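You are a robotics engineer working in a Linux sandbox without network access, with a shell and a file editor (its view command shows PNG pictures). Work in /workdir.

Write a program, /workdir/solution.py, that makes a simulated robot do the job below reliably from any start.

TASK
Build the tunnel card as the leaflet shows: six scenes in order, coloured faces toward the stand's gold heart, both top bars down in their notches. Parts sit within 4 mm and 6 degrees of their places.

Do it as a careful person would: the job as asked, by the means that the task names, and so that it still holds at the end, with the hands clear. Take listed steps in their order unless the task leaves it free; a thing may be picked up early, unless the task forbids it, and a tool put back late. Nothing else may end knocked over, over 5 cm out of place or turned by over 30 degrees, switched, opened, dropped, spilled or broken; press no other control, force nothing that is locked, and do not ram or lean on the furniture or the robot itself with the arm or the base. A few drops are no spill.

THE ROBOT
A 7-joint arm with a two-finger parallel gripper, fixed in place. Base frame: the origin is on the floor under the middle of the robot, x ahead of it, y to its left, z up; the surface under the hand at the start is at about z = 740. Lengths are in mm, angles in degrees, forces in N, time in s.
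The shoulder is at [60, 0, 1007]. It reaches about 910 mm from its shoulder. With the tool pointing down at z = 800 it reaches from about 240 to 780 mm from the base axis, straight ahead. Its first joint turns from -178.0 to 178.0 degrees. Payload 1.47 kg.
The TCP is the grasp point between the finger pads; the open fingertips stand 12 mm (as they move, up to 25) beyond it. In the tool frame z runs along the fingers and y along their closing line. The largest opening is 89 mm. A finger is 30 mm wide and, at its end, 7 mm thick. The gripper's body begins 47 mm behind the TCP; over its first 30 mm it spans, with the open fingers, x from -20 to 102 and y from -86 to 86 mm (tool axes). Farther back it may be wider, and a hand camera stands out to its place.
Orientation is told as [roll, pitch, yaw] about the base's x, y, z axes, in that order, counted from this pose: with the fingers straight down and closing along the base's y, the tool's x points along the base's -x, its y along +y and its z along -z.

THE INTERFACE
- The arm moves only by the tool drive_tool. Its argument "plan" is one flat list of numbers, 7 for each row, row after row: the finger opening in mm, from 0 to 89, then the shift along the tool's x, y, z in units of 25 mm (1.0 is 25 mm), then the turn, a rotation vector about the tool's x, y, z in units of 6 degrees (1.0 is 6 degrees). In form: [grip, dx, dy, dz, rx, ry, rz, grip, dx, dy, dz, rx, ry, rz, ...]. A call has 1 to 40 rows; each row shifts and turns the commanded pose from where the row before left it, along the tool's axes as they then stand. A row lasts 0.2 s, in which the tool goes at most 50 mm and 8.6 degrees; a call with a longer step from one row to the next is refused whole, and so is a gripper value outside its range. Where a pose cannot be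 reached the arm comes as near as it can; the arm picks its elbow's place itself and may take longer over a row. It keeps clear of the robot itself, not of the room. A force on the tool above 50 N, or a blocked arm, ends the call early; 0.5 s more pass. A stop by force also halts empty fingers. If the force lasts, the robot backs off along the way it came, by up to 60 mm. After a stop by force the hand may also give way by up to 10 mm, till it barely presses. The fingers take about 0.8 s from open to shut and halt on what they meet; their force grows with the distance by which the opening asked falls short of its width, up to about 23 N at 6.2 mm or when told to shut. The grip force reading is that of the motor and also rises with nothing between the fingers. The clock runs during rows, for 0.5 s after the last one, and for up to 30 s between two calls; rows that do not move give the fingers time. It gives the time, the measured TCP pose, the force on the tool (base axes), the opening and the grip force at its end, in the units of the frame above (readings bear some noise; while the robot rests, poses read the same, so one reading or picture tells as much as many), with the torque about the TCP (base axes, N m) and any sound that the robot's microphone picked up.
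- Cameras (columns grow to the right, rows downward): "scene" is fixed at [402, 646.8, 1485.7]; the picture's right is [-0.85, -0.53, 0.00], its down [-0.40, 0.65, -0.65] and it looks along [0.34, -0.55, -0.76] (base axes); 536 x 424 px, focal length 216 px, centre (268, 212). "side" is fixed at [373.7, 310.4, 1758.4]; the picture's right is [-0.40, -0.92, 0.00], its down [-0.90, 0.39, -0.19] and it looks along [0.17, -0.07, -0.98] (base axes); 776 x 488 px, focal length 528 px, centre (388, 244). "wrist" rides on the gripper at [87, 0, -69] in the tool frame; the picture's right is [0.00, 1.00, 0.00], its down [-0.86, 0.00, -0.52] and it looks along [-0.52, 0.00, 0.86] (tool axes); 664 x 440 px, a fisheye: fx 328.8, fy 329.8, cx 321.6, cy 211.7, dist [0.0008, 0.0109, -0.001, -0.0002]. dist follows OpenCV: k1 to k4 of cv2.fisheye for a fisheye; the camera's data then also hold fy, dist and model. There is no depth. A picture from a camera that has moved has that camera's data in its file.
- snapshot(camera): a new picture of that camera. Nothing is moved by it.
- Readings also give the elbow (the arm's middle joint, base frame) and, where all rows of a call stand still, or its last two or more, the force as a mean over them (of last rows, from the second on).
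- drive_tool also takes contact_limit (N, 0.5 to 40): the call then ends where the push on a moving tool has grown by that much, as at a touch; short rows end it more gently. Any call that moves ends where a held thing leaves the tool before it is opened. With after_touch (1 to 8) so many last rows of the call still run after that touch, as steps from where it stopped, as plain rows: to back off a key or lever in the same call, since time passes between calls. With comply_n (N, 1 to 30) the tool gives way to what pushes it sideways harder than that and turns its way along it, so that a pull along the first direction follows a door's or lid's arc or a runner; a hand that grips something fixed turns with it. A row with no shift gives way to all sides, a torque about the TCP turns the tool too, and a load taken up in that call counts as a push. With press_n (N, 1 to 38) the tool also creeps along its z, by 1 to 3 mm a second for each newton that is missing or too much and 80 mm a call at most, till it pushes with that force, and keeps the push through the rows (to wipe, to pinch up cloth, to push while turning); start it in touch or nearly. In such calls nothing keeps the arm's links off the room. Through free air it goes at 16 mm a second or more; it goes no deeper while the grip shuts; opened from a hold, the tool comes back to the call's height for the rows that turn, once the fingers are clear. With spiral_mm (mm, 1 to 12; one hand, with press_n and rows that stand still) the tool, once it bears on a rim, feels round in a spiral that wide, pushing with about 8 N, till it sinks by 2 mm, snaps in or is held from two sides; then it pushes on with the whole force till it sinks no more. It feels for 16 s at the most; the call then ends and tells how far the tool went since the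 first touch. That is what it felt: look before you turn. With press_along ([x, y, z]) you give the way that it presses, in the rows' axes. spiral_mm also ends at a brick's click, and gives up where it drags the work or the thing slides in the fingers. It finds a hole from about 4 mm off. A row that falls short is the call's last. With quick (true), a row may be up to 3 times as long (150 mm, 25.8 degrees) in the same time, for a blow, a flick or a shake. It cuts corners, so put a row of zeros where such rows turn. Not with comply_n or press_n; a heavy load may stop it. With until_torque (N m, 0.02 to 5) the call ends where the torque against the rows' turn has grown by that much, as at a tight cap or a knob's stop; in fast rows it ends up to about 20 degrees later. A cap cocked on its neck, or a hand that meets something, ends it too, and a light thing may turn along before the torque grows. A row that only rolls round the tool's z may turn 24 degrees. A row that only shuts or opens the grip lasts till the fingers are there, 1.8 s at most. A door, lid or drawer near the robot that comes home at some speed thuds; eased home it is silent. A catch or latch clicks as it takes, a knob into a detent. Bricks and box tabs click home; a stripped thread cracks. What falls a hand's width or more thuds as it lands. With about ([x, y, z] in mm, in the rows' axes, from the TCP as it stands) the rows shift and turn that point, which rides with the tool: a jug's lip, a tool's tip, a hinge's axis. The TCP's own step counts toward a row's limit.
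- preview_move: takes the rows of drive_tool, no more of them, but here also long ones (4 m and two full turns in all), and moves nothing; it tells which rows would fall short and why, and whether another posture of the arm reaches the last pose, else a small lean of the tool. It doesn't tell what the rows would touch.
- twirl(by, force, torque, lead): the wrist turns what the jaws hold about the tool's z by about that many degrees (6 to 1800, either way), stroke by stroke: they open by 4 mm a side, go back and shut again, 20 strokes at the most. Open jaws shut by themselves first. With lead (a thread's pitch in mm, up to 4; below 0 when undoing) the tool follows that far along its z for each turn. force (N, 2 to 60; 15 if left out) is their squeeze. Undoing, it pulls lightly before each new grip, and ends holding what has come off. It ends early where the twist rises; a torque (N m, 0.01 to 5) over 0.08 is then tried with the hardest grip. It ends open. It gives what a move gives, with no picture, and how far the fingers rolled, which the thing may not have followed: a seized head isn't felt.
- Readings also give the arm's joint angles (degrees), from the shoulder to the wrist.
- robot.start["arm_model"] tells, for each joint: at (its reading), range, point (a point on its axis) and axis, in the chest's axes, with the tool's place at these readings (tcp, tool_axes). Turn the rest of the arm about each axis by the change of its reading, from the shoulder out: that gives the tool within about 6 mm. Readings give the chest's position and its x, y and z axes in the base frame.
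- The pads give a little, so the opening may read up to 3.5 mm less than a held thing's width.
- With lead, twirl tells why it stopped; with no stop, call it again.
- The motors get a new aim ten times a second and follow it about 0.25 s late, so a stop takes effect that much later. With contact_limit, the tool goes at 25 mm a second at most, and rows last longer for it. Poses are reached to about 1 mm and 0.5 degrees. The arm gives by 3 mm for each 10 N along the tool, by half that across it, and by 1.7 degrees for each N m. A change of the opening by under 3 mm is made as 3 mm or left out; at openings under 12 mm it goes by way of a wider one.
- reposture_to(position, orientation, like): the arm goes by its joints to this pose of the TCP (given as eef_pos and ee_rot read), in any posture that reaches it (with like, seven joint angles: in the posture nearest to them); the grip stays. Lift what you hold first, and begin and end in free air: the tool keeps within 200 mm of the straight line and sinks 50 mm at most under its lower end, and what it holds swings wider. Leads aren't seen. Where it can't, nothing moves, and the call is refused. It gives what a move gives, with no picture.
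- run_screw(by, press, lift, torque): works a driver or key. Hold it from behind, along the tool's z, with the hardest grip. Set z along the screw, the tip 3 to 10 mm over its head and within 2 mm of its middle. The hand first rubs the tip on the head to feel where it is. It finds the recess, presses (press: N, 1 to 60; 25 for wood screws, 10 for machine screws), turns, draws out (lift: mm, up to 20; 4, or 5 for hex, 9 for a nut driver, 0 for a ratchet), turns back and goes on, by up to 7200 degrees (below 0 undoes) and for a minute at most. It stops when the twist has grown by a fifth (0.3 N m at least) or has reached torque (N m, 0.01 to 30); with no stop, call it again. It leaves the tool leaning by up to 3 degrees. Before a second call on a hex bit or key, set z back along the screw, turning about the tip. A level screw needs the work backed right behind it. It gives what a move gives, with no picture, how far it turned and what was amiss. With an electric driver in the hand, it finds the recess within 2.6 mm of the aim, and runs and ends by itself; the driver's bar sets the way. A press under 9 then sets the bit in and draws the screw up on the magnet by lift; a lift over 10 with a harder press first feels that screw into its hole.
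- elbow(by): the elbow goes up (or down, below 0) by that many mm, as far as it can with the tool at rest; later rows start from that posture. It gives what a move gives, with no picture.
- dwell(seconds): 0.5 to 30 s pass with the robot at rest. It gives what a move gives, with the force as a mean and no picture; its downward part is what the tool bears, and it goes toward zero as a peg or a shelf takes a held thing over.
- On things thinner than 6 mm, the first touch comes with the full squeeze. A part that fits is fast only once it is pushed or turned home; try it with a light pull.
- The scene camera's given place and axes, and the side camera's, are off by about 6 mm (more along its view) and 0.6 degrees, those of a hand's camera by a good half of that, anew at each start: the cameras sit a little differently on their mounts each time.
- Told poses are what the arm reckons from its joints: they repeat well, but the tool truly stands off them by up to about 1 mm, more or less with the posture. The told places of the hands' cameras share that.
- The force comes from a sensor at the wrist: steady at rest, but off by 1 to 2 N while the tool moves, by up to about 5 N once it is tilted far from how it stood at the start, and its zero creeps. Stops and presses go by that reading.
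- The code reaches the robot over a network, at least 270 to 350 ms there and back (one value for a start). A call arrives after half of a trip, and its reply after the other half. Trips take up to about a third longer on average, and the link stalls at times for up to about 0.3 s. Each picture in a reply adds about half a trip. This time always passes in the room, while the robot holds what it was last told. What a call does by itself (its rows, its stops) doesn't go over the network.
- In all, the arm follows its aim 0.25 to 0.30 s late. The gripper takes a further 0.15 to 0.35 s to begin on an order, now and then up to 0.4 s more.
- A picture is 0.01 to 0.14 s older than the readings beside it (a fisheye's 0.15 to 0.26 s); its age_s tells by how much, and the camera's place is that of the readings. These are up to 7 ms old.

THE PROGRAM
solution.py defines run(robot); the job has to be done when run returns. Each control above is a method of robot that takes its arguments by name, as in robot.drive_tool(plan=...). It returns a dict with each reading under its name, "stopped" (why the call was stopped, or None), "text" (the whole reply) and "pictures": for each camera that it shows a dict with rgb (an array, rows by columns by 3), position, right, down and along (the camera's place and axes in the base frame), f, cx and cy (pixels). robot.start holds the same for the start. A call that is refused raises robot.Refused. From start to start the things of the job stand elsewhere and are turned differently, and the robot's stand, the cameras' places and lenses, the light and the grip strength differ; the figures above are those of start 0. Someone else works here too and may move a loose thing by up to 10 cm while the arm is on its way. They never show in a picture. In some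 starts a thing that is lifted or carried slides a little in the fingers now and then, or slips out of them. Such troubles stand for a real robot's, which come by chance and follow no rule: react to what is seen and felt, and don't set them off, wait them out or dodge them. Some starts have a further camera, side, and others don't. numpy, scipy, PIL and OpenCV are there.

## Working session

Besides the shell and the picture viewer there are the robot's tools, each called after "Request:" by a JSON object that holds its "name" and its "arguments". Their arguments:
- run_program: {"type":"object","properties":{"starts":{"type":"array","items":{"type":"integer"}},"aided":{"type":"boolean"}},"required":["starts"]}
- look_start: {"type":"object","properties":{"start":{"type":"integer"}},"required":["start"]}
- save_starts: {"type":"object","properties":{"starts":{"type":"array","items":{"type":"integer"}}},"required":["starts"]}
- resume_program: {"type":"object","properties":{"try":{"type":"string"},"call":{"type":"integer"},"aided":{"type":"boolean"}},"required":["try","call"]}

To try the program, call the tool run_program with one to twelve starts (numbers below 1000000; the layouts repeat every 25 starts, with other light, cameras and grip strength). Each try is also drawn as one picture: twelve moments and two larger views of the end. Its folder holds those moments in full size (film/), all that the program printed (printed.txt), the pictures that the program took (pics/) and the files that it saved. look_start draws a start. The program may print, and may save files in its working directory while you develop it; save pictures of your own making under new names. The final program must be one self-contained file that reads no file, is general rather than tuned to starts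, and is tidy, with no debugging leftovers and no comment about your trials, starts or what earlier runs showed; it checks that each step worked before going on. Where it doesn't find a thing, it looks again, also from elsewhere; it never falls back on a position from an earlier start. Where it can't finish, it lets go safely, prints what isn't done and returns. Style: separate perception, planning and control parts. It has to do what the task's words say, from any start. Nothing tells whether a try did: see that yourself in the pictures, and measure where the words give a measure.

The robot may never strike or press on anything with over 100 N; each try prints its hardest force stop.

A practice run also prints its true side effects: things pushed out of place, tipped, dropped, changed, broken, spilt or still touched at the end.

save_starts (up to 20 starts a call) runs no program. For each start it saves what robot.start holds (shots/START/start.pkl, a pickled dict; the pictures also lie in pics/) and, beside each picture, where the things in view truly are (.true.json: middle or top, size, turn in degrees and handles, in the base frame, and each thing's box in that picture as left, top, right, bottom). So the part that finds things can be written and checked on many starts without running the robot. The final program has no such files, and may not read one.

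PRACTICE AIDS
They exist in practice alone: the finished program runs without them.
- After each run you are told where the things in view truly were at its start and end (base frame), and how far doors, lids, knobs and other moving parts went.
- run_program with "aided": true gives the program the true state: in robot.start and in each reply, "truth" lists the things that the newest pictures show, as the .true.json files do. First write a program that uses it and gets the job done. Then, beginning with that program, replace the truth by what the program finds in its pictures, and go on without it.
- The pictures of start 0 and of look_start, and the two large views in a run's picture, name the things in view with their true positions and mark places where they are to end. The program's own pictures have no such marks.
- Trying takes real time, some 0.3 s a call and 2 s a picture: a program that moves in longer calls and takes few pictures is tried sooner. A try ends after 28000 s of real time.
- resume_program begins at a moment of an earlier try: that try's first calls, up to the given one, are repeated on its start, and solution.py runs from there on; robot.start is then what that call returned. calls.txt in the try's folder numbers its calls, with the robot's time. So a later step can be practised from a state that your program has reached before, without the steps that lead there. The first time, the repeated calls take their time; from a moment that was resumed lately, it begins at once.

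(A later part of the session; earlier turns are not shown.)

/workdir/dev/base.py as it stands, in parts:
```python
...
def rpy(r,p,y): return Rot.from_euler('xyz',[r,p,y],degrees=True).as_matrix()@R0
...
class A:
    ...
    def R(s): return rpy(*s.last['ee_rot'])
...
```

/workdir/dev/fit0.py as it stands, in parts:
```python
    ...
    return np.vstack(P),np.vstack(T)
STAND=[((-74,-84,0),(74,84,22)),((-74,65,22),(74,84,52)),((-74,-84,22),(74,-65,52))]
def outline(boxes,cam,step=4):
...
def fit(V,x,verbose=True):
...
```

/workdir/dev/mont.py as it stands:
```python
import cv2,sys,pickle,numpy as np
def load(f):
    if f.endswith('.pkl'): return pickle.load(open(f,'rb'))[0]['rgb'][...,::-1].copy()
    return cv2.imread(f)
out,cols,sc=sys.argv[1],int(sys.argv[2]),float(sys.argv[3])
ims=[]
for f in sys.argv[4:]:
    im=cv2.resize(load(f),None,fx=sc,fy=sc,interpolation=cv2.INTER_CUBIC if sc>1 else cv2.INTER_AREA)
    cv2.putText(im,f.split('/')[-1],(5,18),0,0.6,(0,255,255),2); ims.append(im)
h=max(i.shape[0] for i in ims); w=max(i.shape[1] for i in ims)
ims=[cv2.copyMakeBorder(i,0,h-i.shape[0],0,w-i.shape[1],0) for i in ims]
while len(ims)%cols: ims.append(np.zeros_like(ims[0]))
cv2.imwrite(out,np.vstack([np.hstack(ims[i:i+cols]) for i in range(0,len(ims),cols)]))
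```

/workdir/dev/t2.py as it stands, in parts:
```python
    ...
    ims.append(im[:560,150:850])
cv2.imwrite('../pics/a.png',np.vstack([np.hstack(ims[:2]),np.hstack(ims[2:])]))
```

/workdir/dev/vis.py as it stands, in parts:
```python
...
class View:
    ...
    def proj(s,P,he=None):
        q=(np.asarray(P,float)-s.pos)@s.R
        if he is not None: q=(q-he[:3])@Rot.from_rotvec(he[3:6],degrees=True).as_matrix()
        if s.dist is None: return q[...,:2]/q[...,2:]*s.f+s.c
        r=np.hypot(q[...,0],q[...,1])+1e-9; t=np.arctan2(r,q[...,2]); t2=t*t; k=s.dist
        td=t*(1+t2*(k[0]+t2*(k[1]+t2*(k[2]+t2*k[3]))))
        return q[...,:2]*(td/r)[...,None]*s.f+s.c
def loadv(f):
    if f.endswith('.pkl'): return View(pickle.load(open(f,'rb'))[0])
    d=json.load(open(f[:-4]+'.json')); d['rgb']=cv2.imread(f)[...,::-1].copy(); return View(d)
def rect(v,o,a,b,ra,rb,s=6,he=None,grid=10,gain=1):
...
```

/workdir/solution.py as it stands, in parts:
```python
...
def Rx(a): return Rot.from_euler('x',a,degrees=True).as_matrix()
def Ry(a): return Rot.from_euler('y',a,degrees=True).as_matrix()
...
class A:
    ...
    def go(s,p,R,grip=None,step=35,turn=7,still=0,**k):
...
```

View /workdir/pics/a.png

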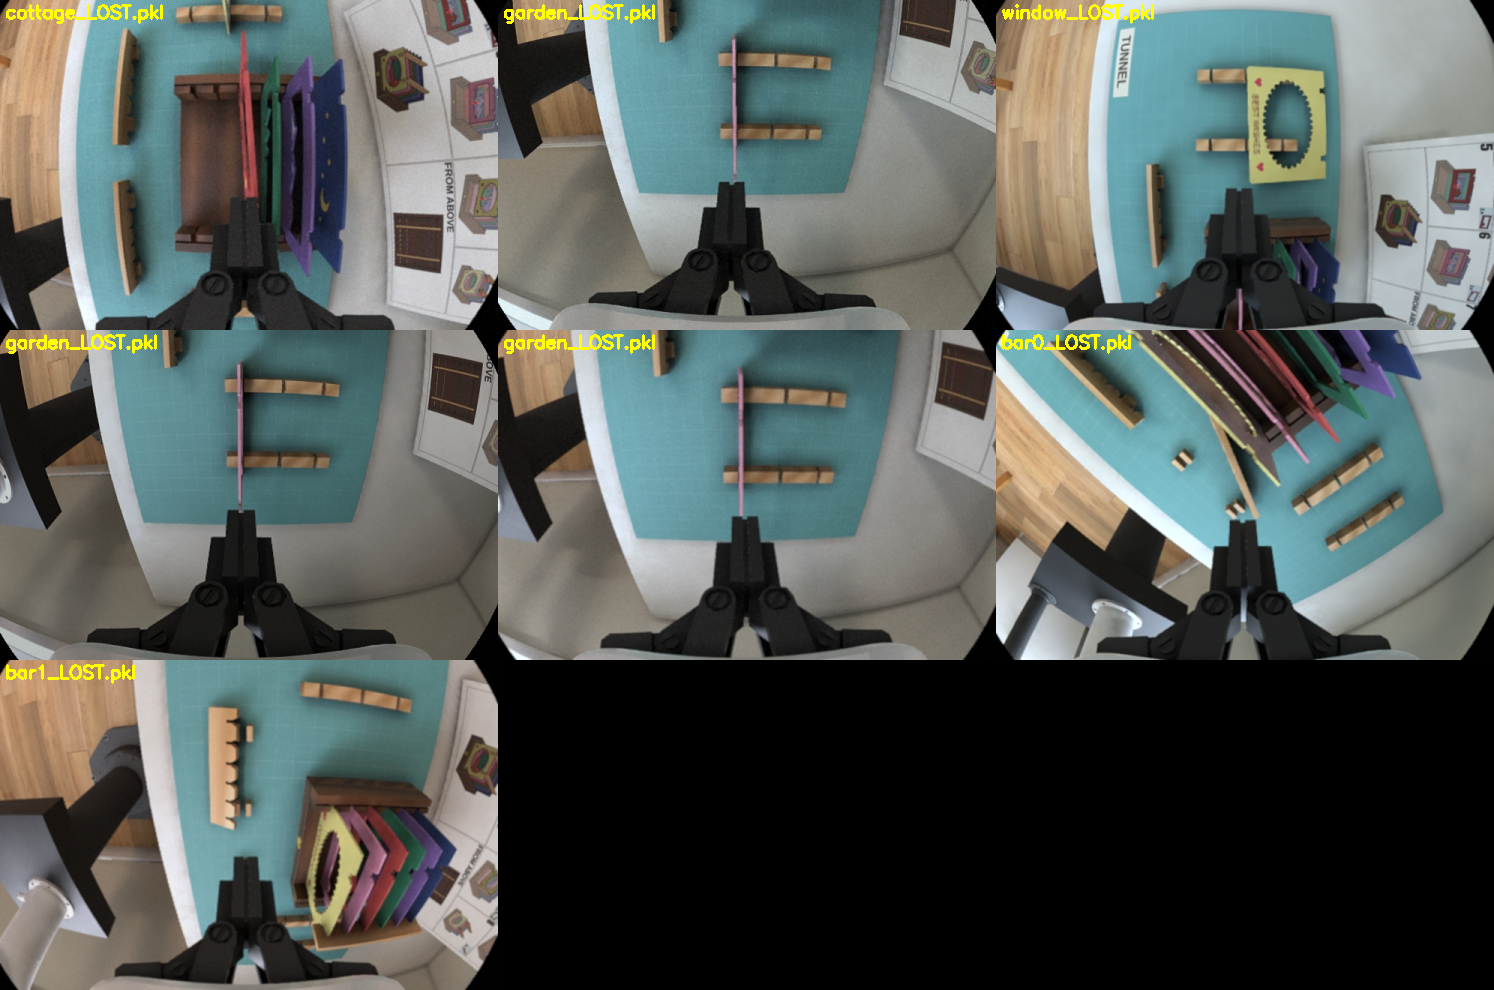

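```bash
cd /workdir; python dev/mont.py pics/a.png 4 0.6 runs/00[89]*/o0.pkl; ls runs/00[89]*/o0.pkl | wc -l; python - <<'E'
import pickle
d=pickle.load(open('runs/009_start0/o0.pkl','rb'))
print({k:v for k,v in d[0].items() if k!='rgb'})
s=pickle.load(open('shots/0/start.pkl','rb'))
print({k:v for k,v in s.items() if k not in('pictures','text')})
E
```

```text
20
{'position': array([ 436.7,  333.2, 1119.4]), 'right': array([0.5007, 0.8656, 0.0017]), 'down': array([ 0.7415, -0.43  ,  0.5151]), 'along': array([ 0.4466, -0.2566, -0.8572]), 'f': 328.8, 'cx': 321.6, 'cy': 211.7, 'fy': 329.8, 'dist': array([ 0.0008,  0.0109, -0.001 , -0.0002]), 'model': 'fisheye', 'age_s': 0.189}
{'stopped': None, 'time': 0.0, 'eef_pos': [440.9, -140.7, 1033.0], 'ee_rot': [0.0, -0.1, 0.0], 'contact_force': [0.0, 0.0, 0.0], 'wrist_torque': [0.0, 0.0, 0.0], 'gripper_width': 88.8, 'gripper_force': 0.0, 'joint angles': [-45.1, -15.3, 22.0, 120.7, 6.0, 73.6, 154.5], 'elbow': [51.9, 35.8, 1301.9], 'chest position': [0.0, 0.0, 1007.0], 'chest axes': [[1.0, 0.0004, 0.0], [-0.0004, 1.0, 0.0], [0.0, 0.0, 1.0]], 'arm_model': {'at': [-45.12, -15.34, 22.01, 120.73, 5.96, 73.57, 154.46], 'range': [[-175.0, 175.0], [-116.0, 118.0], [-175.0, 175.0], [-3.0, 181.0], [-175.0, 175.0], [-95.0, 178.0], [-175.0, 175.0]], 'point': [[60.0, 0.0, 0.0], [60.0, 0.0, 0.0], [5.3, 54.9, 282.6], [52.4, 35.5, 295.4], [372.0, -108.1, 272.8], [372.0, -108.1, 272.8], [440.7, -140.8, 175.9]], 'axis': [[0.0, 0.0, 1.0], [0.7086, 0.7056, 0.0], [-0.1866, 0.1874, 0.9644], [0.4019, 0.9103, -0.0991], [0.866, -0.4131, -0.2819], [0.4307, 0.9025, 0.0005], [0.001, 0.0, -1.0]], 'slides': [False, False, False, False, False, False, False], 'tcp': [440.9, -140.8, 26.1], 'tool_axes': [[-1.0, -0.0005, -0.001], [-0.0005, 1.0, 0.0], [0.001, 0.0, -1.0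]]}}
```

View /workdir/pics/a.png

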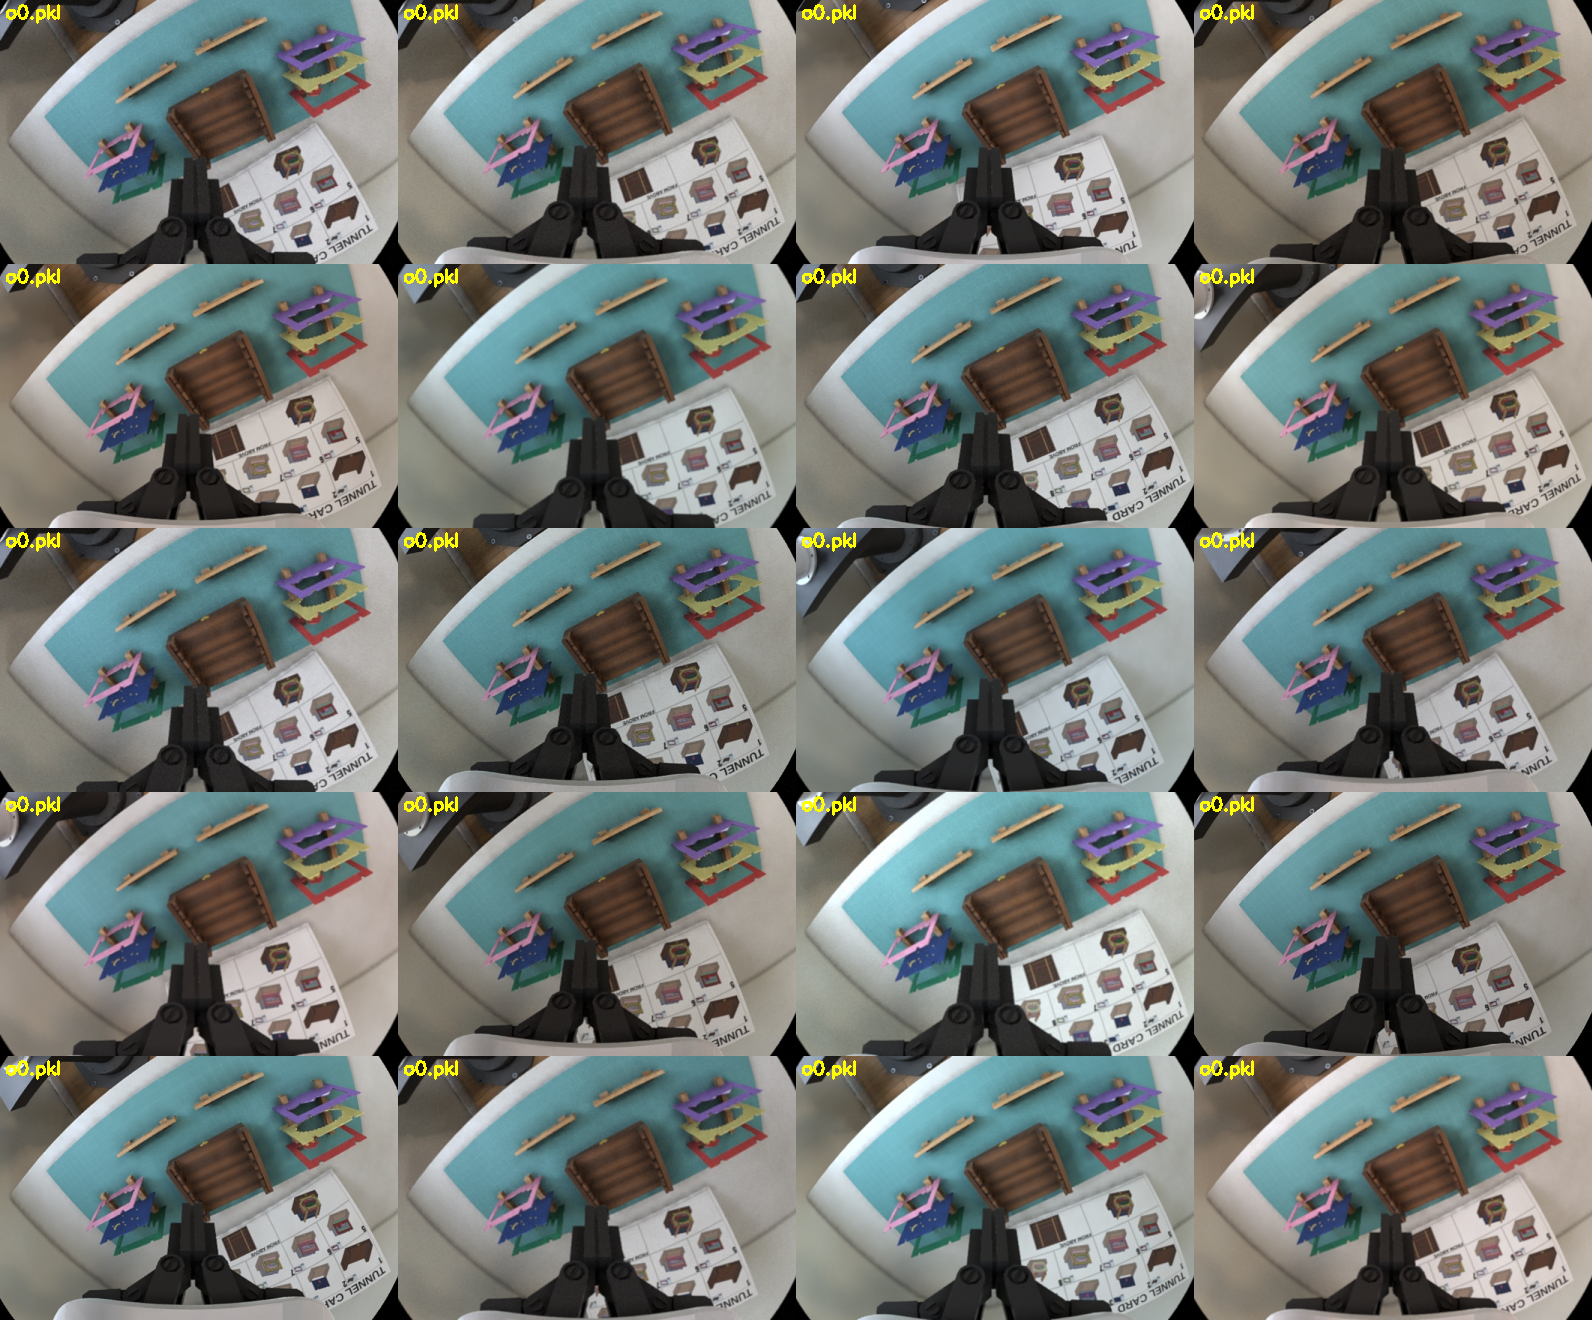

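```bash
cd /workdir/dev; cat > col.py <<'E'
from vis import *
import glob
def feat(rgb):
    f=np.log(cv2.GaussianBlur(rgb.astype(np.float32),(0,0),0.8)+8)
    return np.dstack([f[...,0]-f[...,1],f[...,2]-f[...,1],f.mean(2)])
H=np.zeros((600,700));C=np.zeros((600,700,3));H2=np.zeros((600,700));C2=np.zeros((600,700,3))
refs=[]
for f in sorted(glob.glob('../runs/00[789]*/*.pkl')):
    v=loadv(f);F=feat(v.rgb)
    t=(F[...,0]<-.25)&(abs(F[...,1])<.2)
    if t.sum()<3000: continue
    ref=np.median(F[t],0); refs.append(ref)
    G=F-ref
    g=np.abs(cv2.Laplacian(F,-1,ksize=3)).sum(2)+np.abs(cv2.Sobel(F,-1,1,0)).sum(2)+np.abs(cv2.Sobel(F,-1,0,1)).sum(2)
    k=(cv2.blur(g,(3,3))<1.0); k[330:]=0
    a=((G[k][:,0]+.8)*250).astype(int).clip(0,699);b=((G[k][:,1]+1.1)*250).astype(int).clip(0,599)
    np.add.at(H,(b,a),1);np.add.at(C,(b,a),v.rgb[k])
    kk=(G[k][:,1]<-.05)&(G[k][:,1]>-.55)
    l=((G[k][:,2]+1.6)*250).astype(int).clip(0,599)
    np.add.at(H2,(l[kk],a[kk]),1);np.add.at(C2,(l[kk],a[kk]),v.rgb[k][kk])
refs=np.array(refs);print(refs.min(0),refs.max(0),refs.mean(0))
def draw(H,C,o):
    im=(C/(H[...,None]+1e-6)); im=im/(im.max(2,keepdims=True)+1e-6)*255*np.clip(np.log1p(H)/7,0,1)[...,None]
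    im=np.ascontiguousarray(im[...,::-1].astype(np.uint8))
    for x in np.arange(-.6,2,.2): X=int((x+.8)*250);cv2.line(im,(X,0),(X,599),(50,50,50));cv2.putText(im,'%.1f'%x,(X-10,12),0,.4,(255,255,255))
    for y in np.arange(-1.4,1.3,.2): Y=int((y+o)*250);cv2.line(im,(0,Y),(699,Y),(50,50,50));cv2.putText(im,'%.1f'%y,(0,Y),0,.4,(255,255,255))
    return im
cv2.imwrite('../pics/a.png',np.hstack([draw(H,C,1.1),draw(H2,C2,1.6)]))
E
python col.py
```

```text
[-0.44579244 -0.02933931  4.573165  ] [-0.31310105  0.07178092  5.0873775 ] [-0.37418383  0.02610994  4.8561    ]
```

View /workdir/pics/a.png

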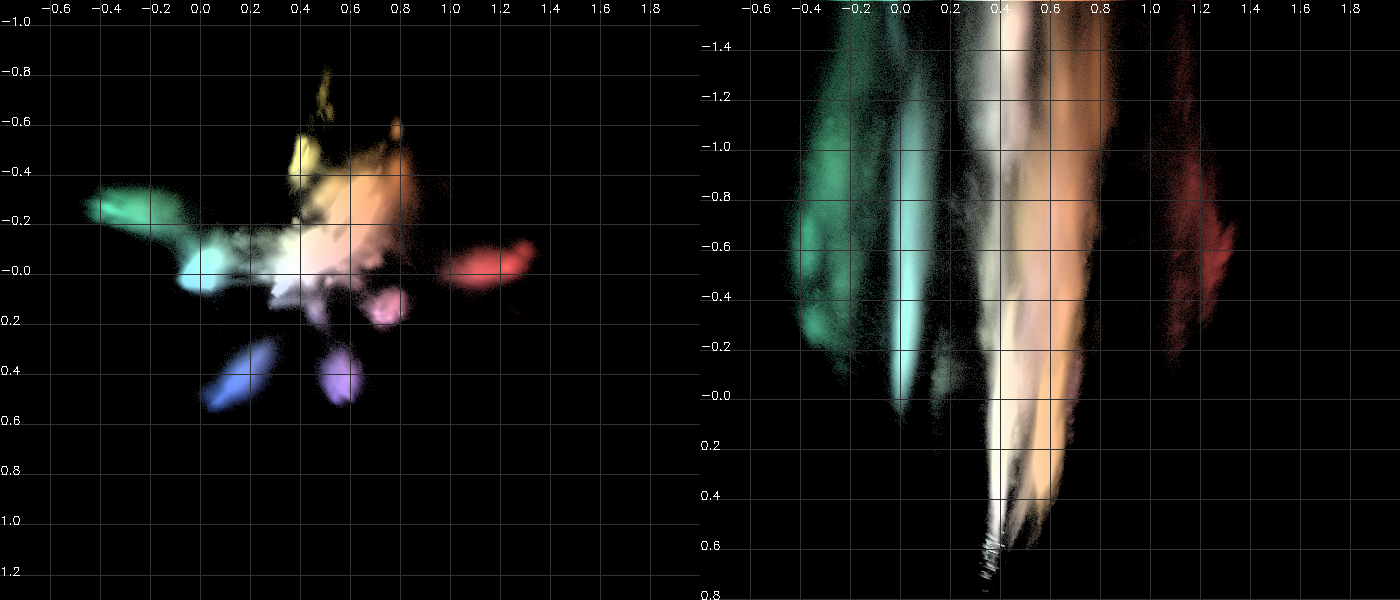

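```bash
cd /workdir/dev; cat > rim.py <<'E'
from vis import *
import glob,sys
from base import rpy
ims=[]
for s,n in [(0,'sky'),(0,'forest'),(0,'garden'),(3,'forest'),(10,'sky'),(6,'forest'),(16,'forest'),(17,'garden'),(0,'mountain'),(0,'cottage'),(0,'window'),(3,'cottage'),(16,'window'),(7,'cottage'),(13,'window'),(0,'bar0'),(7,'bar0'),(16,'bar0')]:
    f=f'../runs/009_start{s}/{n}_pre.pkl'
    pic,p,r,t=pickle.load(open(f,'rb'));v=View(pic);R=rpy(*r)
    cam=(v.pos-p)@R
    print(s,n,cam.round(1),(R.T@v.R[:,2]).round(3))
    u=int(v.proj(p+R@[40,0,0])[0])
    im=pic['rgb'][:300,u-16:u+16,::-1]
    im=np.clip(255*(im/255.)**.75,0,255).astype(np.uint8)
    ims.append(cv2.resize(im,None,fx=3,fy=3.5,interpolation=cv2.INTER_CUBIC))
cv2.imwrite('../pics/a.png',np.hstack(ims))
E
python rim.py
```

```text
0 sky [ 86.9  -0.7 -68.8] [-0.518 -0.     0.856]
0 forest [ 87.1  -0.9 -69.2] [-0.518  0.001  0.855]
0 garden [ 86.6  -0.7 -69. ] [-0.517 -0.001  0.856]
3 forest [ 86.9  -0.1 -69. ] [-0.515 -0.002  0.857]
10 sky [ 86.5  -0.6 -69.4] [-0.517  0.001  0.856]
6 forest [ 85.9  -0.2 -68.2] [-0.517 -0.001  0.856]
16 forest [ 86.9   0.8 -69.4] [-0.518 -0.001  0.856]
17 garden [ 86.8  -1.  -69.2] [-0.517 -0.001  0.856]
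0 mountain [ 86.6  -0.4 -69.2] [-0.519  0.001  0.855]
0 cottage [ 86.5  -0.7 -69. ] [-0.518  0.001  0.855]
0 window [ 86.6  -0.5 -68.9] [-0.518  0.002  0.855]
3 cottage [ 87.3  -0.6 -68.2] [-0.517 -0.001  0.856]
16 window [ 86.4   0.6 -69.3] [-0.518 -0.001  0.855]
7 cottage [ 86.2  -0.9 -69.3] [-0.519 -0.     0.855]
13 window [ 86.9   0.  -69. ] [-0.518  0.     0.855]
0 bar0 [ 86.2  -0.3 -69. ] [-0.517 -0.     0.856]
7 bar0 [ 85.6   0.6 -68.6] [-0.516 -0.001  0.856]
16 bar0 [ 87.2  -0.  -69.8] [-0.516  0.001  0.857]
```

View /workdir/pics/a.png

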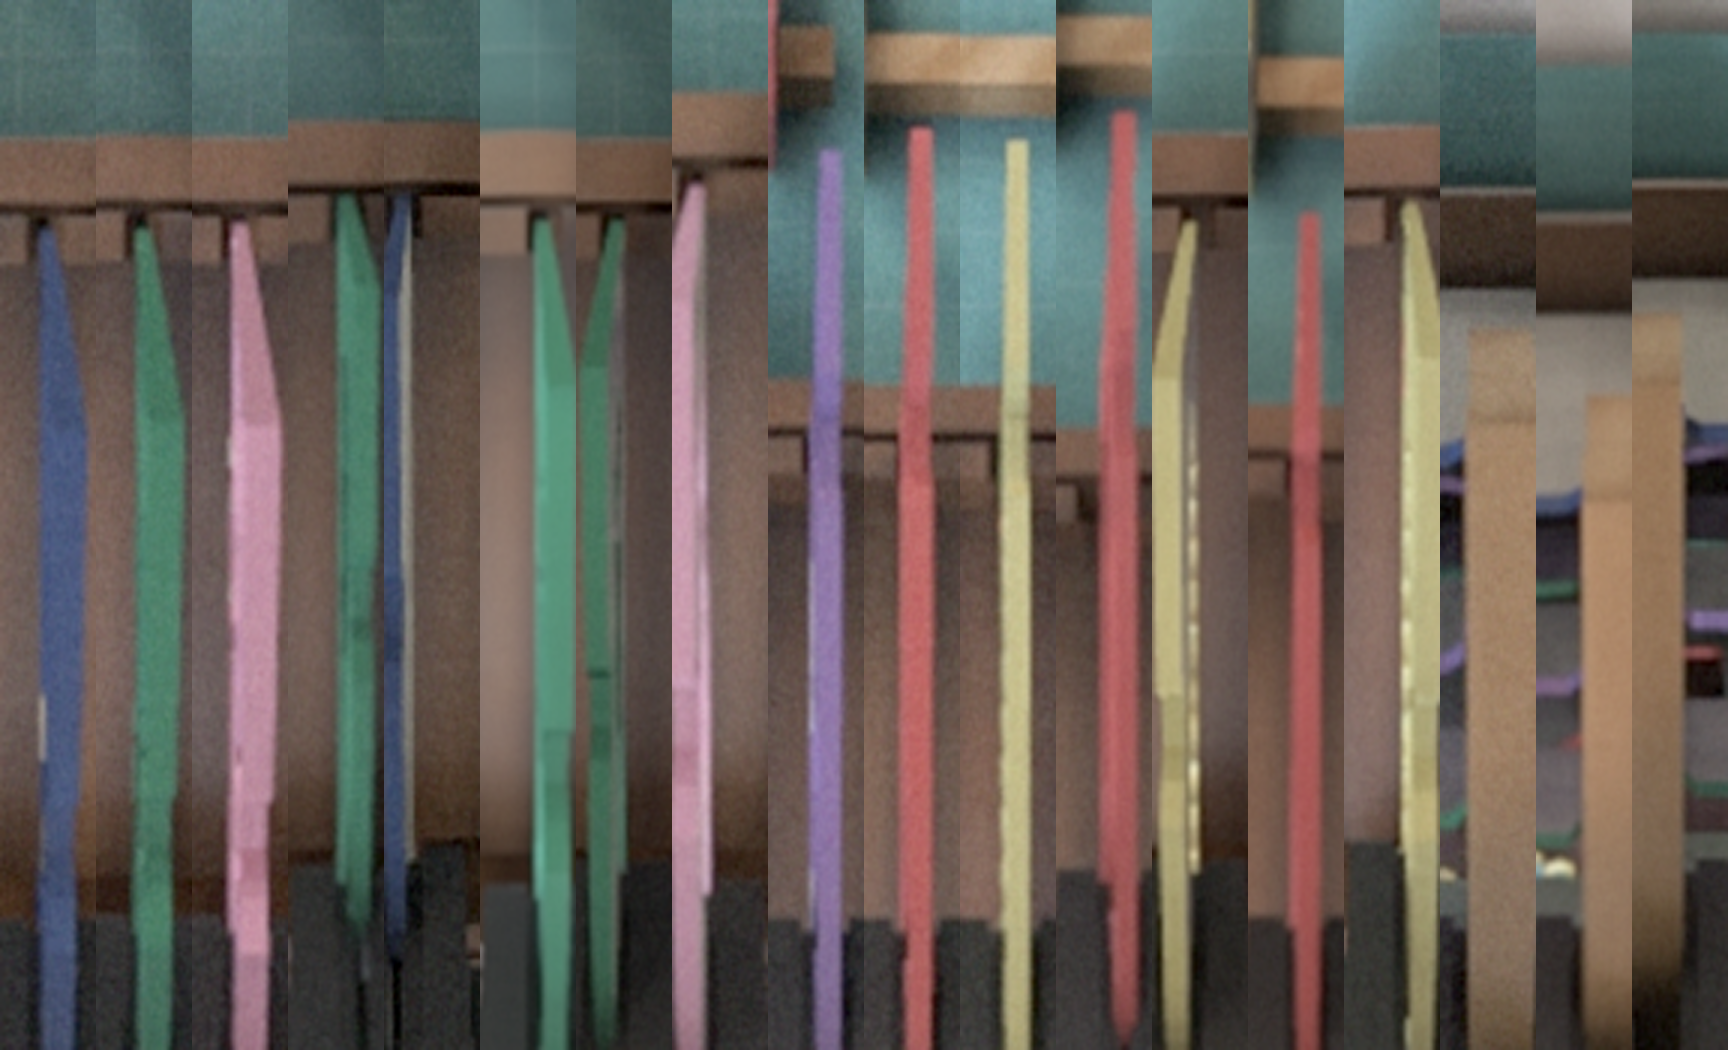

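```bash
cd /workdir; python - <<'E'
s=open('runs/009_start0/solution.py').read()
s=s.replace("""    a.go(c+[0,0,930],D,grip=20); shot('o1','grooved',True)
""","""    for i,(yaw,rx,ry,d) in enumerate([(-90,0,0,[0,-20,930]),(-90,30,0,[0,-40,930]),(-90,-25,0,[0,-20,930]),(-180,0,0,[-30,0,930]),(-270,0,0,[0,20,930]),(-180,0,-25,[-90,0,960])]):
        a.go(c+d,Ry(ry)@Rx(rx)@rpy(0,0,yaw)); shot(f'c{i}',pic=True)
    pv=robot.preview_move(plan=[0,0,0,1,0,0,0, 0,20,0,0,0,0,0, 0,-20,0,0,0,0,0]); print(pv)
    pv=robot.preview_move(plan=[0,0,0,1,0,0,0, 0,0,0,0,0,0,25,0,0,0,0,0,0,25]); print(pv)
    pv=robot.preview_move(plan=[0,0,0,1,0,0,0]); print(pv)
    a.go(c+[0,0,930],D,grip=20); shot('o1','grooved',True)
""")
s=s.replace("""        a.go([p[0]-30,p[1]-30,950],R,grip=20); shot(name+'_look',name,True)
""","""        a.go([p[0]-90,p[1]-30,950],Ry(-15)@R,grip=0); shot(name+'_face',name,True)
        a.go([p[0]-30,p[1]-30,950],R,grip=20); shot(name+'_look',name,True)
""")
s=s.replace("""shot(name+'_grip',name)""","""shot(name+'_grip',name,True)""").replace("""shot(name+'_up',name)""","""shot(name+'_up',name,True)""").replace("shot(name+'_in',name)","shot(name+'_in',name,True)").replace("shot(name+'_out',name)","shot(name+'_out',name,True)")
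s=s.replace("""    shot('end','grooved')
""","""    shot('end','grooved')
    a.go([a.p[0],a.p[1],960],a.R,grip=0)
    a.go(c0+[-25,-225,960],D)
    for i,(yaw,rx,d) in enumerate([(-90,0,[-25,-290,830]),(-90,-30,[-25,-300,800]),(-90,-30,[-145,-170,790]),(-90,20,[-145,-160,810]),(-180,0,[-190,-100,820]),(-180,0,[-70,-250,830])]):
        a.go(a.p*[1,1,0]+[0,0,950],a.R); R=Rx(rx)@rpy(0,0,yaw)
        a.go((c0+d)*[1,1,0]+[0,0,950],R)
        a.go(c0+d,R,step=15,contact_limit=5); shot(f'f{i}',pic=True)
    a.go(a.p*[1,1,0]+[0,0,730],a.R,step=4,contact_limit=4); print(a.last)
    a.go(a.p+[0,0,100],a.R); print(a.last['text'])
""")
open('solution.py','w').write(s)
E
```

```text
(no output)
```

Request:
{"name": "run_program", "arguments": {"starts": [19], "aided": true}}

```text
start 19: the program ran to its end; ended at 336 s after 198 calls; force stops 0; side effects: none; picture: runs/011_start19/film.png
truly, at the start (base frame, mm): sky scene card middle [559.0, 15.0, 801.0], turned -90.0 degrees; mountain scene card middle [514.0, 465.0, 801.0], turned -90.0 degrees; forest scene card middle [604.0, 15.0, 801.0], turned -90.0 degrees; cottage scene card middle [604.0, 465.0, 801.0], turned -90.0 degrees; garden scene card middle [514.0, 15.0, 801.0], turned -90.0 degrees; window scene card middle [555.0, 465.0, 802.0], turned -90.0 degrees; notched top bar middle [437.0, 328.0, 765.0], turned 0.0 degrees; notched top bar middle [437.0, 152.0, 765.0], turned 0.0 degrees; teal work board middle [522.0, 240.0, 752.0], turned -90.0 degrees; grooved card stand middle [582.0, 240.0, 775.0], turned -90.0 degrees
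truly, at the end (base frame, mm): sky scene card middle [637.0, 240.0, 823.0], turned -90.0 degrees; mountain scene card middle [615.0, 241.0, 823.0], turned -90.0 degrees; forest scene card middle [593.0, 240.0, 823.0], turned -90.0 degrees; cottage scene card middle [571.0, 240.0, 823.0], turned -90.0 degrees; garden scene card middle [549.0, 240.0, 823.0], turned -90.0 degrees; window scene card middle [527.0, 241.0, 823.0], turned -90.0 degrees; notched top bar middle [582.0, 285.0, 873.0], turned -90.0 degrees; notched top bar middle [582.0, 195.0, 873.0], turned -90.0 degrees; grooved card stand middle [582.0, 240.0, 775.0], turned -90.0 degrees; teal work board middle [522.0, 240.0, 752.0], turned -90.0 degrees
```

```bash
cd /workdir; grep -v '^T' runs/011_start19/log.txt | cut -c1-1500; python dev/mont.py pics/a.png 3 0.9 runs/011_start19/f[0-5].pkl runs/011_start19/c[0-5].pkl
```

```text
{'stopped': None, 'text': 'would fall short: row 2, 3 (row 2: the arm is stretched; short by 188.0 mm and 0.0 degrees; another posture of the arm reaches the last pose)', 'would fall short': 'row 2, 3 (row 2: the arm is stretched; short by 188.0 mm and 0.0 degrees; another posture of the arm reaches the last pose)', 'truth': [{'name': 'sky scene card', 'centre': [559.0, 15.0, 801.0], 'size': [144.0, 2.0, 105.0], 'yaw': -90.0, 'tilt': 2, 'foot_top_z': [749.0, 854.0]}, {'name': 'mountain scene card', 'centre': [514.0, 465.0, 801.0], 'size': [144.0, 2.0, 105.0], 'yaw': -90.0, 'tilt': 2, 'foot_top_z': [749.0, 854.0]}, {'name': 'forest scene card', 'centre': [604.0, 15.0, 801.0], 'size': [144.0, 2.0, 105.0], 'yaw': -90.0, 'tilt': 2, 'foot_top_z': [749.0, 854.0]}, {'name': 'cottage scene card', 'centre': [604.0, 465.0, 801.0], 'size': [144.0, 2.0, 105.0], 'yaw': -90.0, 'tilt': 2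, 'foot_top_z': [749.0, 854.0]}, {'name': 'garden scene card', 'centre': [514.0, 15.0, 801.0], 'size': [144.0, 2.0, 105.0], 'yaw': -90.0, 'tilt': 2, 'foot_top_z': [749.0, 854.0]}, {'name': 'window scene card', 'centre': [555.0, 465.0, 802.0], 'size': [144.0, 2.0, 105.0], 'yaw': -90.0, 'tilt': 2, 'foot_top_z': [749.0, 854.0]}, {'name': 'notched top bar', 'centre': [437.0, 328.0, 765.0], 'size': [6.0, 136.0, 32.0], 'yaw': 0.0, 'tilt': 0, 'foot_top_z': [749.0, 781.0]}, {'name': 'notched top bar', 'centre': [437.0, 152.0, 765.0], 'size': [6.0, 136.0, 32.0], 'yaw': 0.0, 'tilt': 0, 'foot_top_z': [749.0, 781.0]}, {
{'stopped': None, 'text': "would fall short: row 3 (row 3: the arm would meet the robot's body; short by 0.0 mm and 129.0 degrees; another posture of the arm reaches the last pose)", 'would fall short': "row 3 (row 3: the arm would meet the robot's body; short by 0.0 mm and 129.0 degrees; another posture of the arm reaches the last pose)", 'truth': [{'name': 'sky scene card', 'centre': [559.0, 15.0, 801.0], 'size': [144.0, 2.0, 105.0], 'yaw': -90.0, 'tilt': 2, 'foot_top_z': [749.0, 854.0]}, {'name': 'mountain scene card', 'centre': [514.0, 465.0, 801.0], 'size': [144.0, 2.0, 105.0], 'yaw': -90.0, 'tilt': 2, 'foot_top_z': [749.0, 854.0]}, {'name': 'forest scene card', 'centre': [604.0, 15.0, 801.0], 'size': [144.0, 2.0, 105.0], 'yaw': -90.0, 'tilt': 2, 'foot_top_z': [749.0, 854.0]}, {'name': 'cottage scene card', 'centre': [604.0, 465.0, 801.0], 'size': [144.0, 2.0, 105.0], 'yaw': -90.0, 'tilt': 2, 'foot_top_z': [749.0, 854.0]}, {'name': 'garden scene card', 'centre': [514.0, 15.0, 801.0], 'size': [144.0, 2.0, 105.0], 'yaw': -90.0, 'tilt': 2, 'foot_top_z': [749.0, 854.0]}, {'name': 'window scene card', 'centre': [555.0, 465.0, 802.0], 'size': [144.0, 2.0, 105.0], 'yaw':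 -90.0, 'tilt': 2, 'foot_top_z': [749.0, 854.0]}, {'name': 'notched top bar', 'centre': [437.0, 328.0, 765.0], 'size': [6.0, 136.0, 32.0], 'yaw': 0.0, 'tilt': 0, 'foot_top_z': [749.0, 781.0]}, {'name': 'notched top bar', 'centre': [437.0, 152.0, 765.0], 'size': [6.0, 136.0, 32.0], 'yaw': 0.0, 'tilt': 0, 'foot_to
{'stopped': None, 'text': 'every row is in reach', 'every row is in reach': '', 'truth': [{'name': 'sky scene card', 'centre': [559.0, 15.0, 801.0], 'size': [144.0, 2.0, 105.0], 'yaw': -90.0, 'tilt': 2, 'foot_top_z': [749.0, 854.0]}, {'name': 'mountain scene card', 'centre': [514.0, 465.0, 801.0], 'size': [144.0, 2.0, 105.0], 'yaw': -90.0, 'tilt': 2, 'foot_top_z': [749.0, 854.0]}, {'name': 'forest scene card', 'centre': [604.0, 15.0, 801.0], 'size': [144.0, 2.0, 105.0], 'yaw': -90.0, 'tilt': 2, 'foot_top_z': [749.0, 854.0]}, {'name': 'cottage scene card', 'centre': [604.0, 465.0, 801.0], 'size': [144.0, 2.0, 105.0], 'yaw': -90.0, 'tilt': 2, 'foot_top_z': [749.0, 854.0]}, {'name': 'garden scene card', 'centre': [514.0, 15.0, 801.0], 'size': [144.0, 2.0, 105.0], 'yaw': -90.0, 'tilt': 2, 'foot_top_z': [749.0, 854.0]}, {'name': 'window scene card', 'centre': [555.0, 465.0, 802.0], 'size': [144.0, 2.0, 105.0], 'yaw': -90.0, 'tilt': 2, 'foot_top_z': [749.0, 854.0]}, {'name': 'notched top bar', 'centre': [437.0, 328.0, 765.0], 'size': [6.0, 136.0, 32.0], 'yaw': 0.0, 'tilt': 0, 'foot_top_z': [749.0, 781.0]}, {'name': 'notched top bar', 'centre': [437.0, 152.0, 765.0], 'size': [6.0, 136.0, 32.0], 'yaw': 0.0, 'tilt': 0, 'foot_top_z': [749.0, 781.0]}, {'name': 'grooved card stand', 'centre': [582.0, 240.0, 775.0], 'size': [168.0, 148.0, 52.0], 'yaw': -90.0, 'tilt': 0, 'foot_top_z': [749.0, 801.0]}, {'name': 'teal work board', 'centre': [522.0, 240.0, 752.0], 'size': [760.0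, 330.0, 25.0]
   stop 204.0 [527.1 240.4 866.8] stopped in row 11: the force on the tool changed by as much  [0.0, -0.5, 0.4]
   stop 334.5 [512.7  -9.4 773.3] stopped in row 17: the force on the tool changed by as much  [0.1, 0.2, 0.7]
{'stopped': "stopped in row 17: the force on the tool changed by as much as was asked; the commanded pose now lies on the row's line, as far along as the tool got", 'text': "time: 334.5\neef_pos: [512.7, -9.4, 773.3]\nee_rot: [0.0, 0.1, 179.9]\ncontact_force: [0.1, 0.2, 0.7]\nwrist_torque: [-0.01, 0.07, 0.0]\ngripper_width: 0.0\ngripper_force: 22.0\njoint angles: [24.7, 18.3, -25.2, 132.1, 14.6, 32.0, -11.7]\nelbow: [194.1, 37.0, 1269.9]\njoints allow a turn about the tool's z of: [220.0, -220.0]\nchest position: [0.1, -0.1, 1007.0]\nchest axes: [[1.0, 0.0, 0.0], [0.0, 1.0, 0.0], [0.0, 0.0, 1.0]]\nstopped in row 17: the force on the tool changed by as much as was asked; the commanded pose now lies on the row's line, as far along as the tool got", 'time': 334.5, 'eef_pos': [512.7, -9.4, 773.3], 'ee_rot': [0.0, 0.1, 179.9], 'contact_force': [0.1, 0.2, 0.7], 'wrist_torque': [-0.01, 0.07, 0.0], 'gripper_width': 0.0, 'gripper_force': 22.0, 'joint angles': [24.7, 18.3, -25.2, 132.1, 14.6, 32.0, -11.7], 'elbow': [194.1, 37.0, 1269.9], "joints allow a turn about the tool's z of": [220.0, -220.0], 'chest position': [0.1, -0.1, 1007.0], 'chest axes': [[1.0, 0.0, 0.0], [0.0, 1.0, 0.0], [0.0, 0.0, 1.0]], 'stopped in row 17': "the force on the tool changed by as much as was asked; the commanded pose now lies on the row's line, as far along as the tool got", 'truth': [{'name': 'sky scene card', 'centre': [637.0, 240.0, 823.0], 'size': [144.0, 2.0, 105.0], 'yaw': -90.0, 'tilt': 0, 'foot_top
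time: 336.0
eef_pos: [511.9, -10.3, 873.0]
ee_rot: [0.0, 0.2, 179.9]
contact_force: [-0.1, -0.4, -0.5]
wrist_torque: [0.05, -0.02, 0.01]
gripper_width: 0.0
gripper_force: 22.2
joint angles: [27.5, 4.3, -29.1, 129.2, 2.9, 46.9, -3.3]
elbow: [131.9, 9.1, 1296.1]
joints allow a turn about the tool's z of: [180.0, -170.0]
chest position: [0.1, -0.1, 1007.0]
chest axes: [[1.0, 0.0, 0.0], [0.0, 1.0, 0.0], [0.0, 0.0, 1.0]]
END
```

View /workdir/pics/a.png

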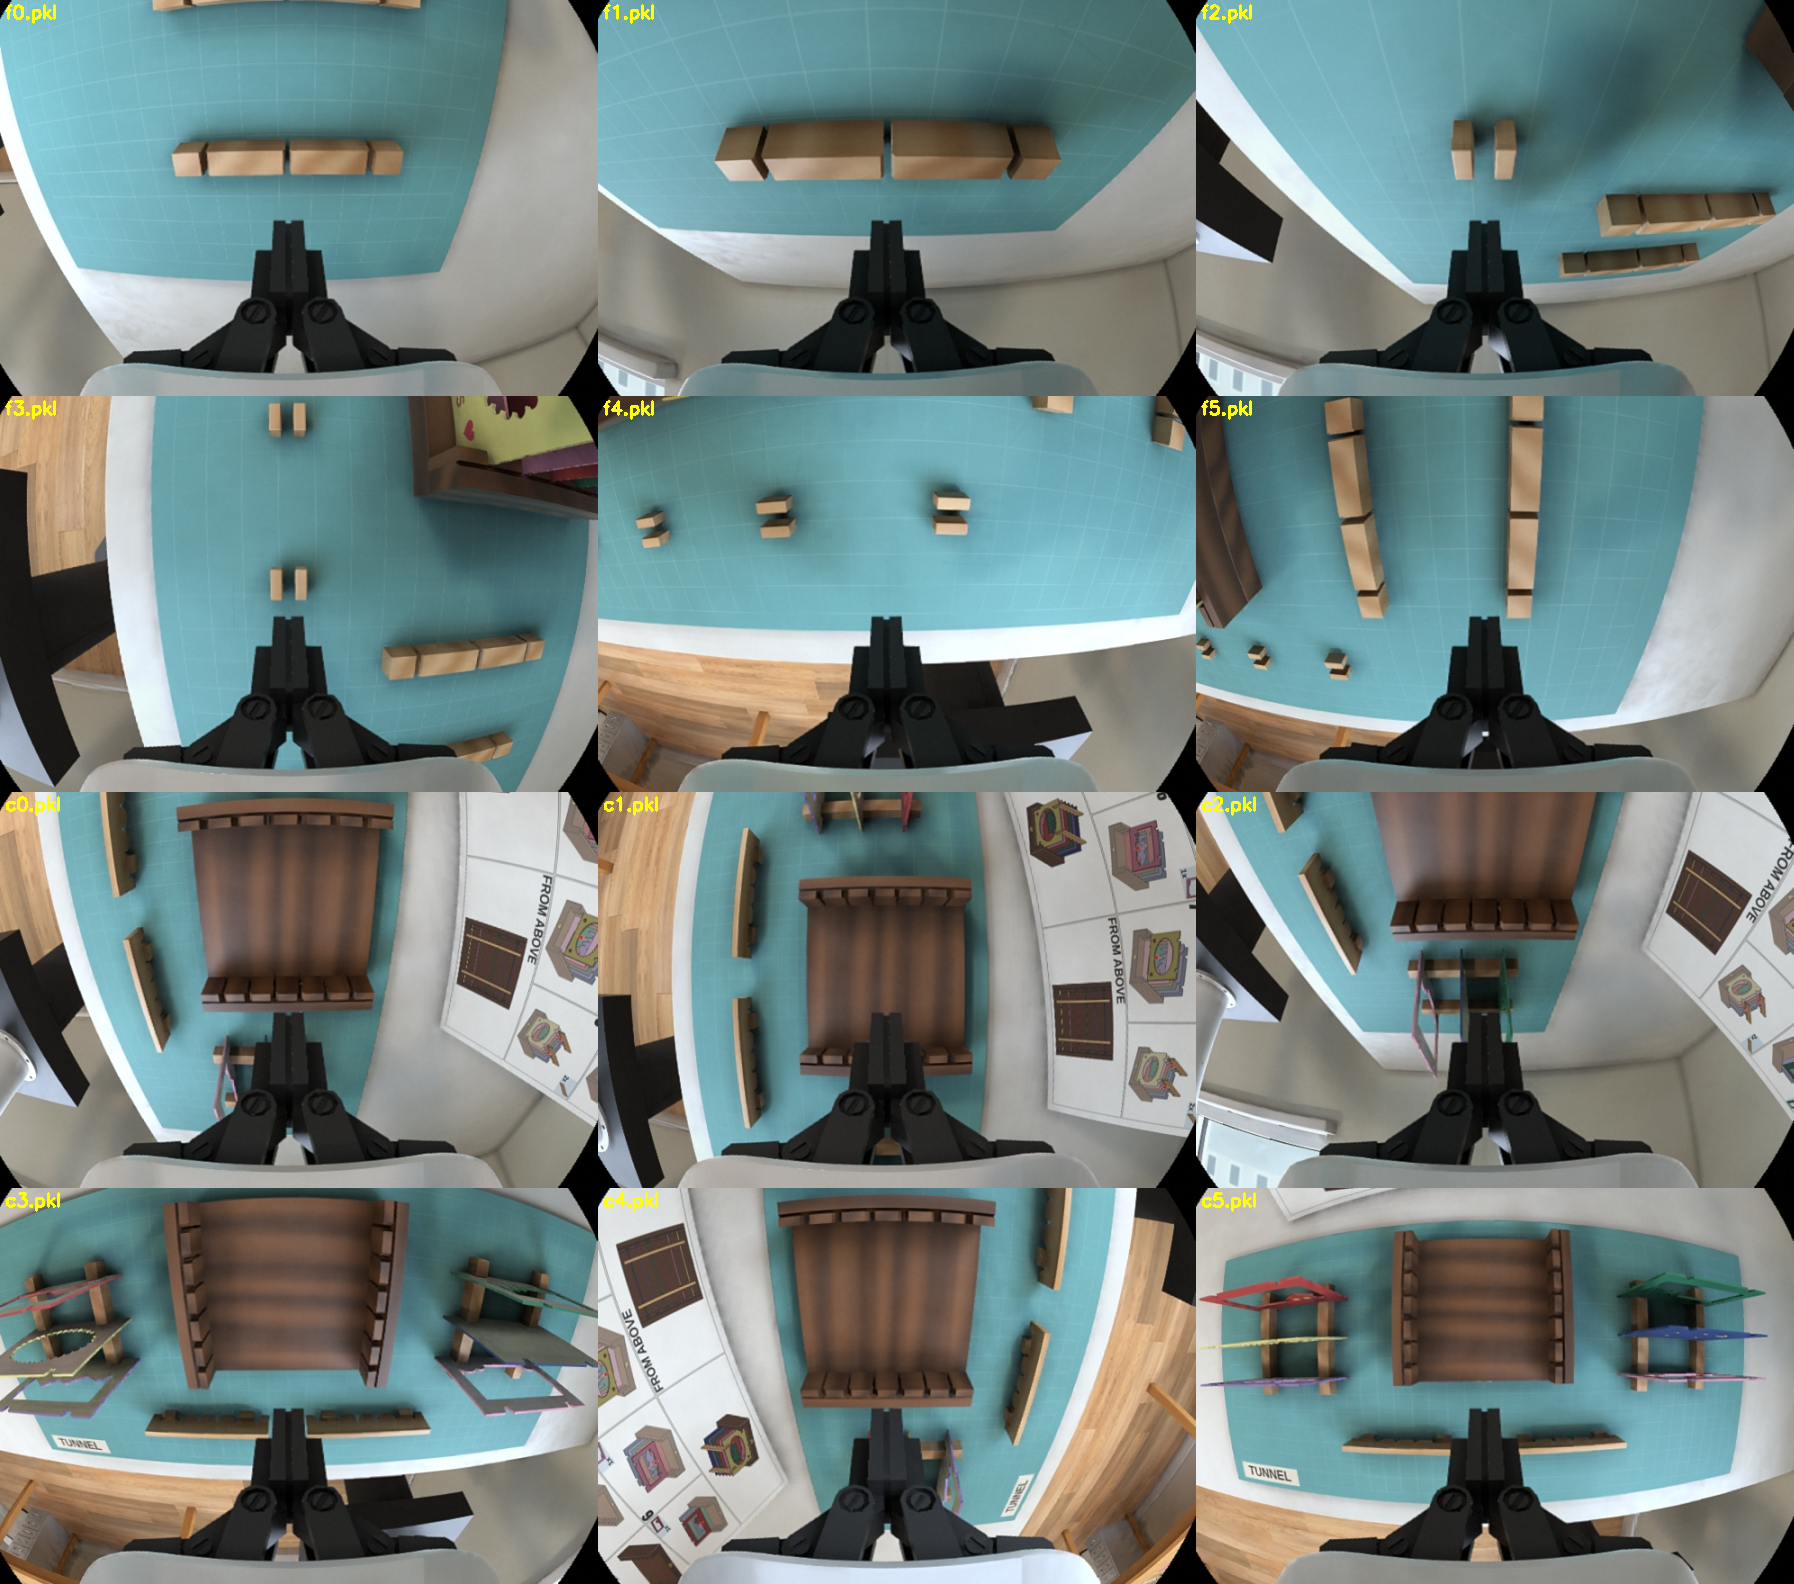

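```bash
cd /workdir/dev; sed -i 's/(-74,65,22)/(-74,66,22)/; s/(74,-65,52)/(74,-66,52)/' fit0.py; cat > t3.py <<'E'
from fit0 import *
np.set_printoptions(suppress=True,legacy='1.25')
d='../runs/011_start19/'
V=[loadv(d+f'c{i}.pkl') for i in range(6)]+[loadv(d+'o0.pkl')]
x=fit(V,np.array([582,240,749,0,0,0,0,0,0,0.]))
for s in ([0,1,3,4],[0,1,3,5,6],[0,1,4,6],[1,2,3,4]): fit([V[i] for i in s],x*[1,1,1,1,0,0,0,0,0,0])
he=x[4:];np.save('he19.npy',he)
F=[loadv(d+f'f{i}.pkl') for i in range(6)]
o=np.array([582,240,749.])
ims=[rect(F[1],o+[0,0,16],[1,0,0],[0,-1,0],(-95,45),(250,285),11,he,grid=5),
 rect(F[1],o+[0,-260,0],[1,0,0],[0,0,-1],(-95,45),(-20,5),11,he,grid=5),
 rect(F[5],o+[0,0,16],[1,0,0],[0,-1,0],(-95,45),(170,200),11,he,grid=5),
 np.hstack([rect(F[3],o+[0,0,12],[1,0,0],[0,-1,0],(-165,-125),(115,150),11,he,grid=5),rect(F[2],o+[0,0,12],[1,0,0],[0,-1,0],(-165,-125),(115,150),11,he,grid=5),rect(F[4],o+[0,0,12],[1,0,0],[0,-1,0],(-175,-115),(28,63),11,he,grid=5)])]
cv2.imwrite('../pics/a.png',np.vstack(ims))
C={'sky':(-25,-225),'mountain':(-70,225),'forest':(20,-225),'cottage':(20,225),'garden':(-70,-225),'window':(-25,225)}
ims=[rect(loadv(d+n+'_face.pkl'),o+[c[0]+(-1 if n=='window' else 1),c[1],0],[0,-1,0],[0,0,-1],(-80,80),(-112,5),3.5,he) for n,c in C.items()]
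cv2.imwrite('../pics/b.png',np.vstack([np.hstack(ims[:3]),np.hstack(ims[3:])]))
E
python t3.py
```

```text
[582.24 240.97 748.55   0.08   0.71   2.14  -5.58   0.21   0.18   0.35] [(161, 0.14, 0.43), (169, -0.07, 0.4), (92, 0.24, 0.27), (186, -0.1, 0.41), (168, 0.0, 0.33), (185, -0.0, 0.29), (155, 0.2, 0.37)]
[582.32 240.89 748.86   0.39   0.44   2.35  -5.8    0.25   0.3    0.07] [(161, 0.19, 0.33), (169, -0.04, 0.34), (186, -0.08, 0.42), (168, 0.03, 0.32)]
[582.39 241.01 748.61   0.22   0.96   1.36  -5.71   0.07   0.17   0.19] [(160, 0.21, 0.37), (169, -0.08, 0.38), (187, -0.05, 0.4), (185, 0.04, 0.26), (155, 0.16, 0.39)]
[582.17 240.88 748.87   0.17   1.08   2.14  -5.97   0.19   0.1    0.25] [(161, 0.15, 0.35), (169, -0.09, 0.38), (168, -0.01, 0.31), (154, 0.17, 0.37)]
[582.14 241.01 748.4    0.13   0.34   2.57  -5.2    0.33   0.26   0.34] [(169, -0.01, 0.35), (92, 0.16, 0.28), (186, -0.06, 0.43), (167, 0.04, 0.3)]
```

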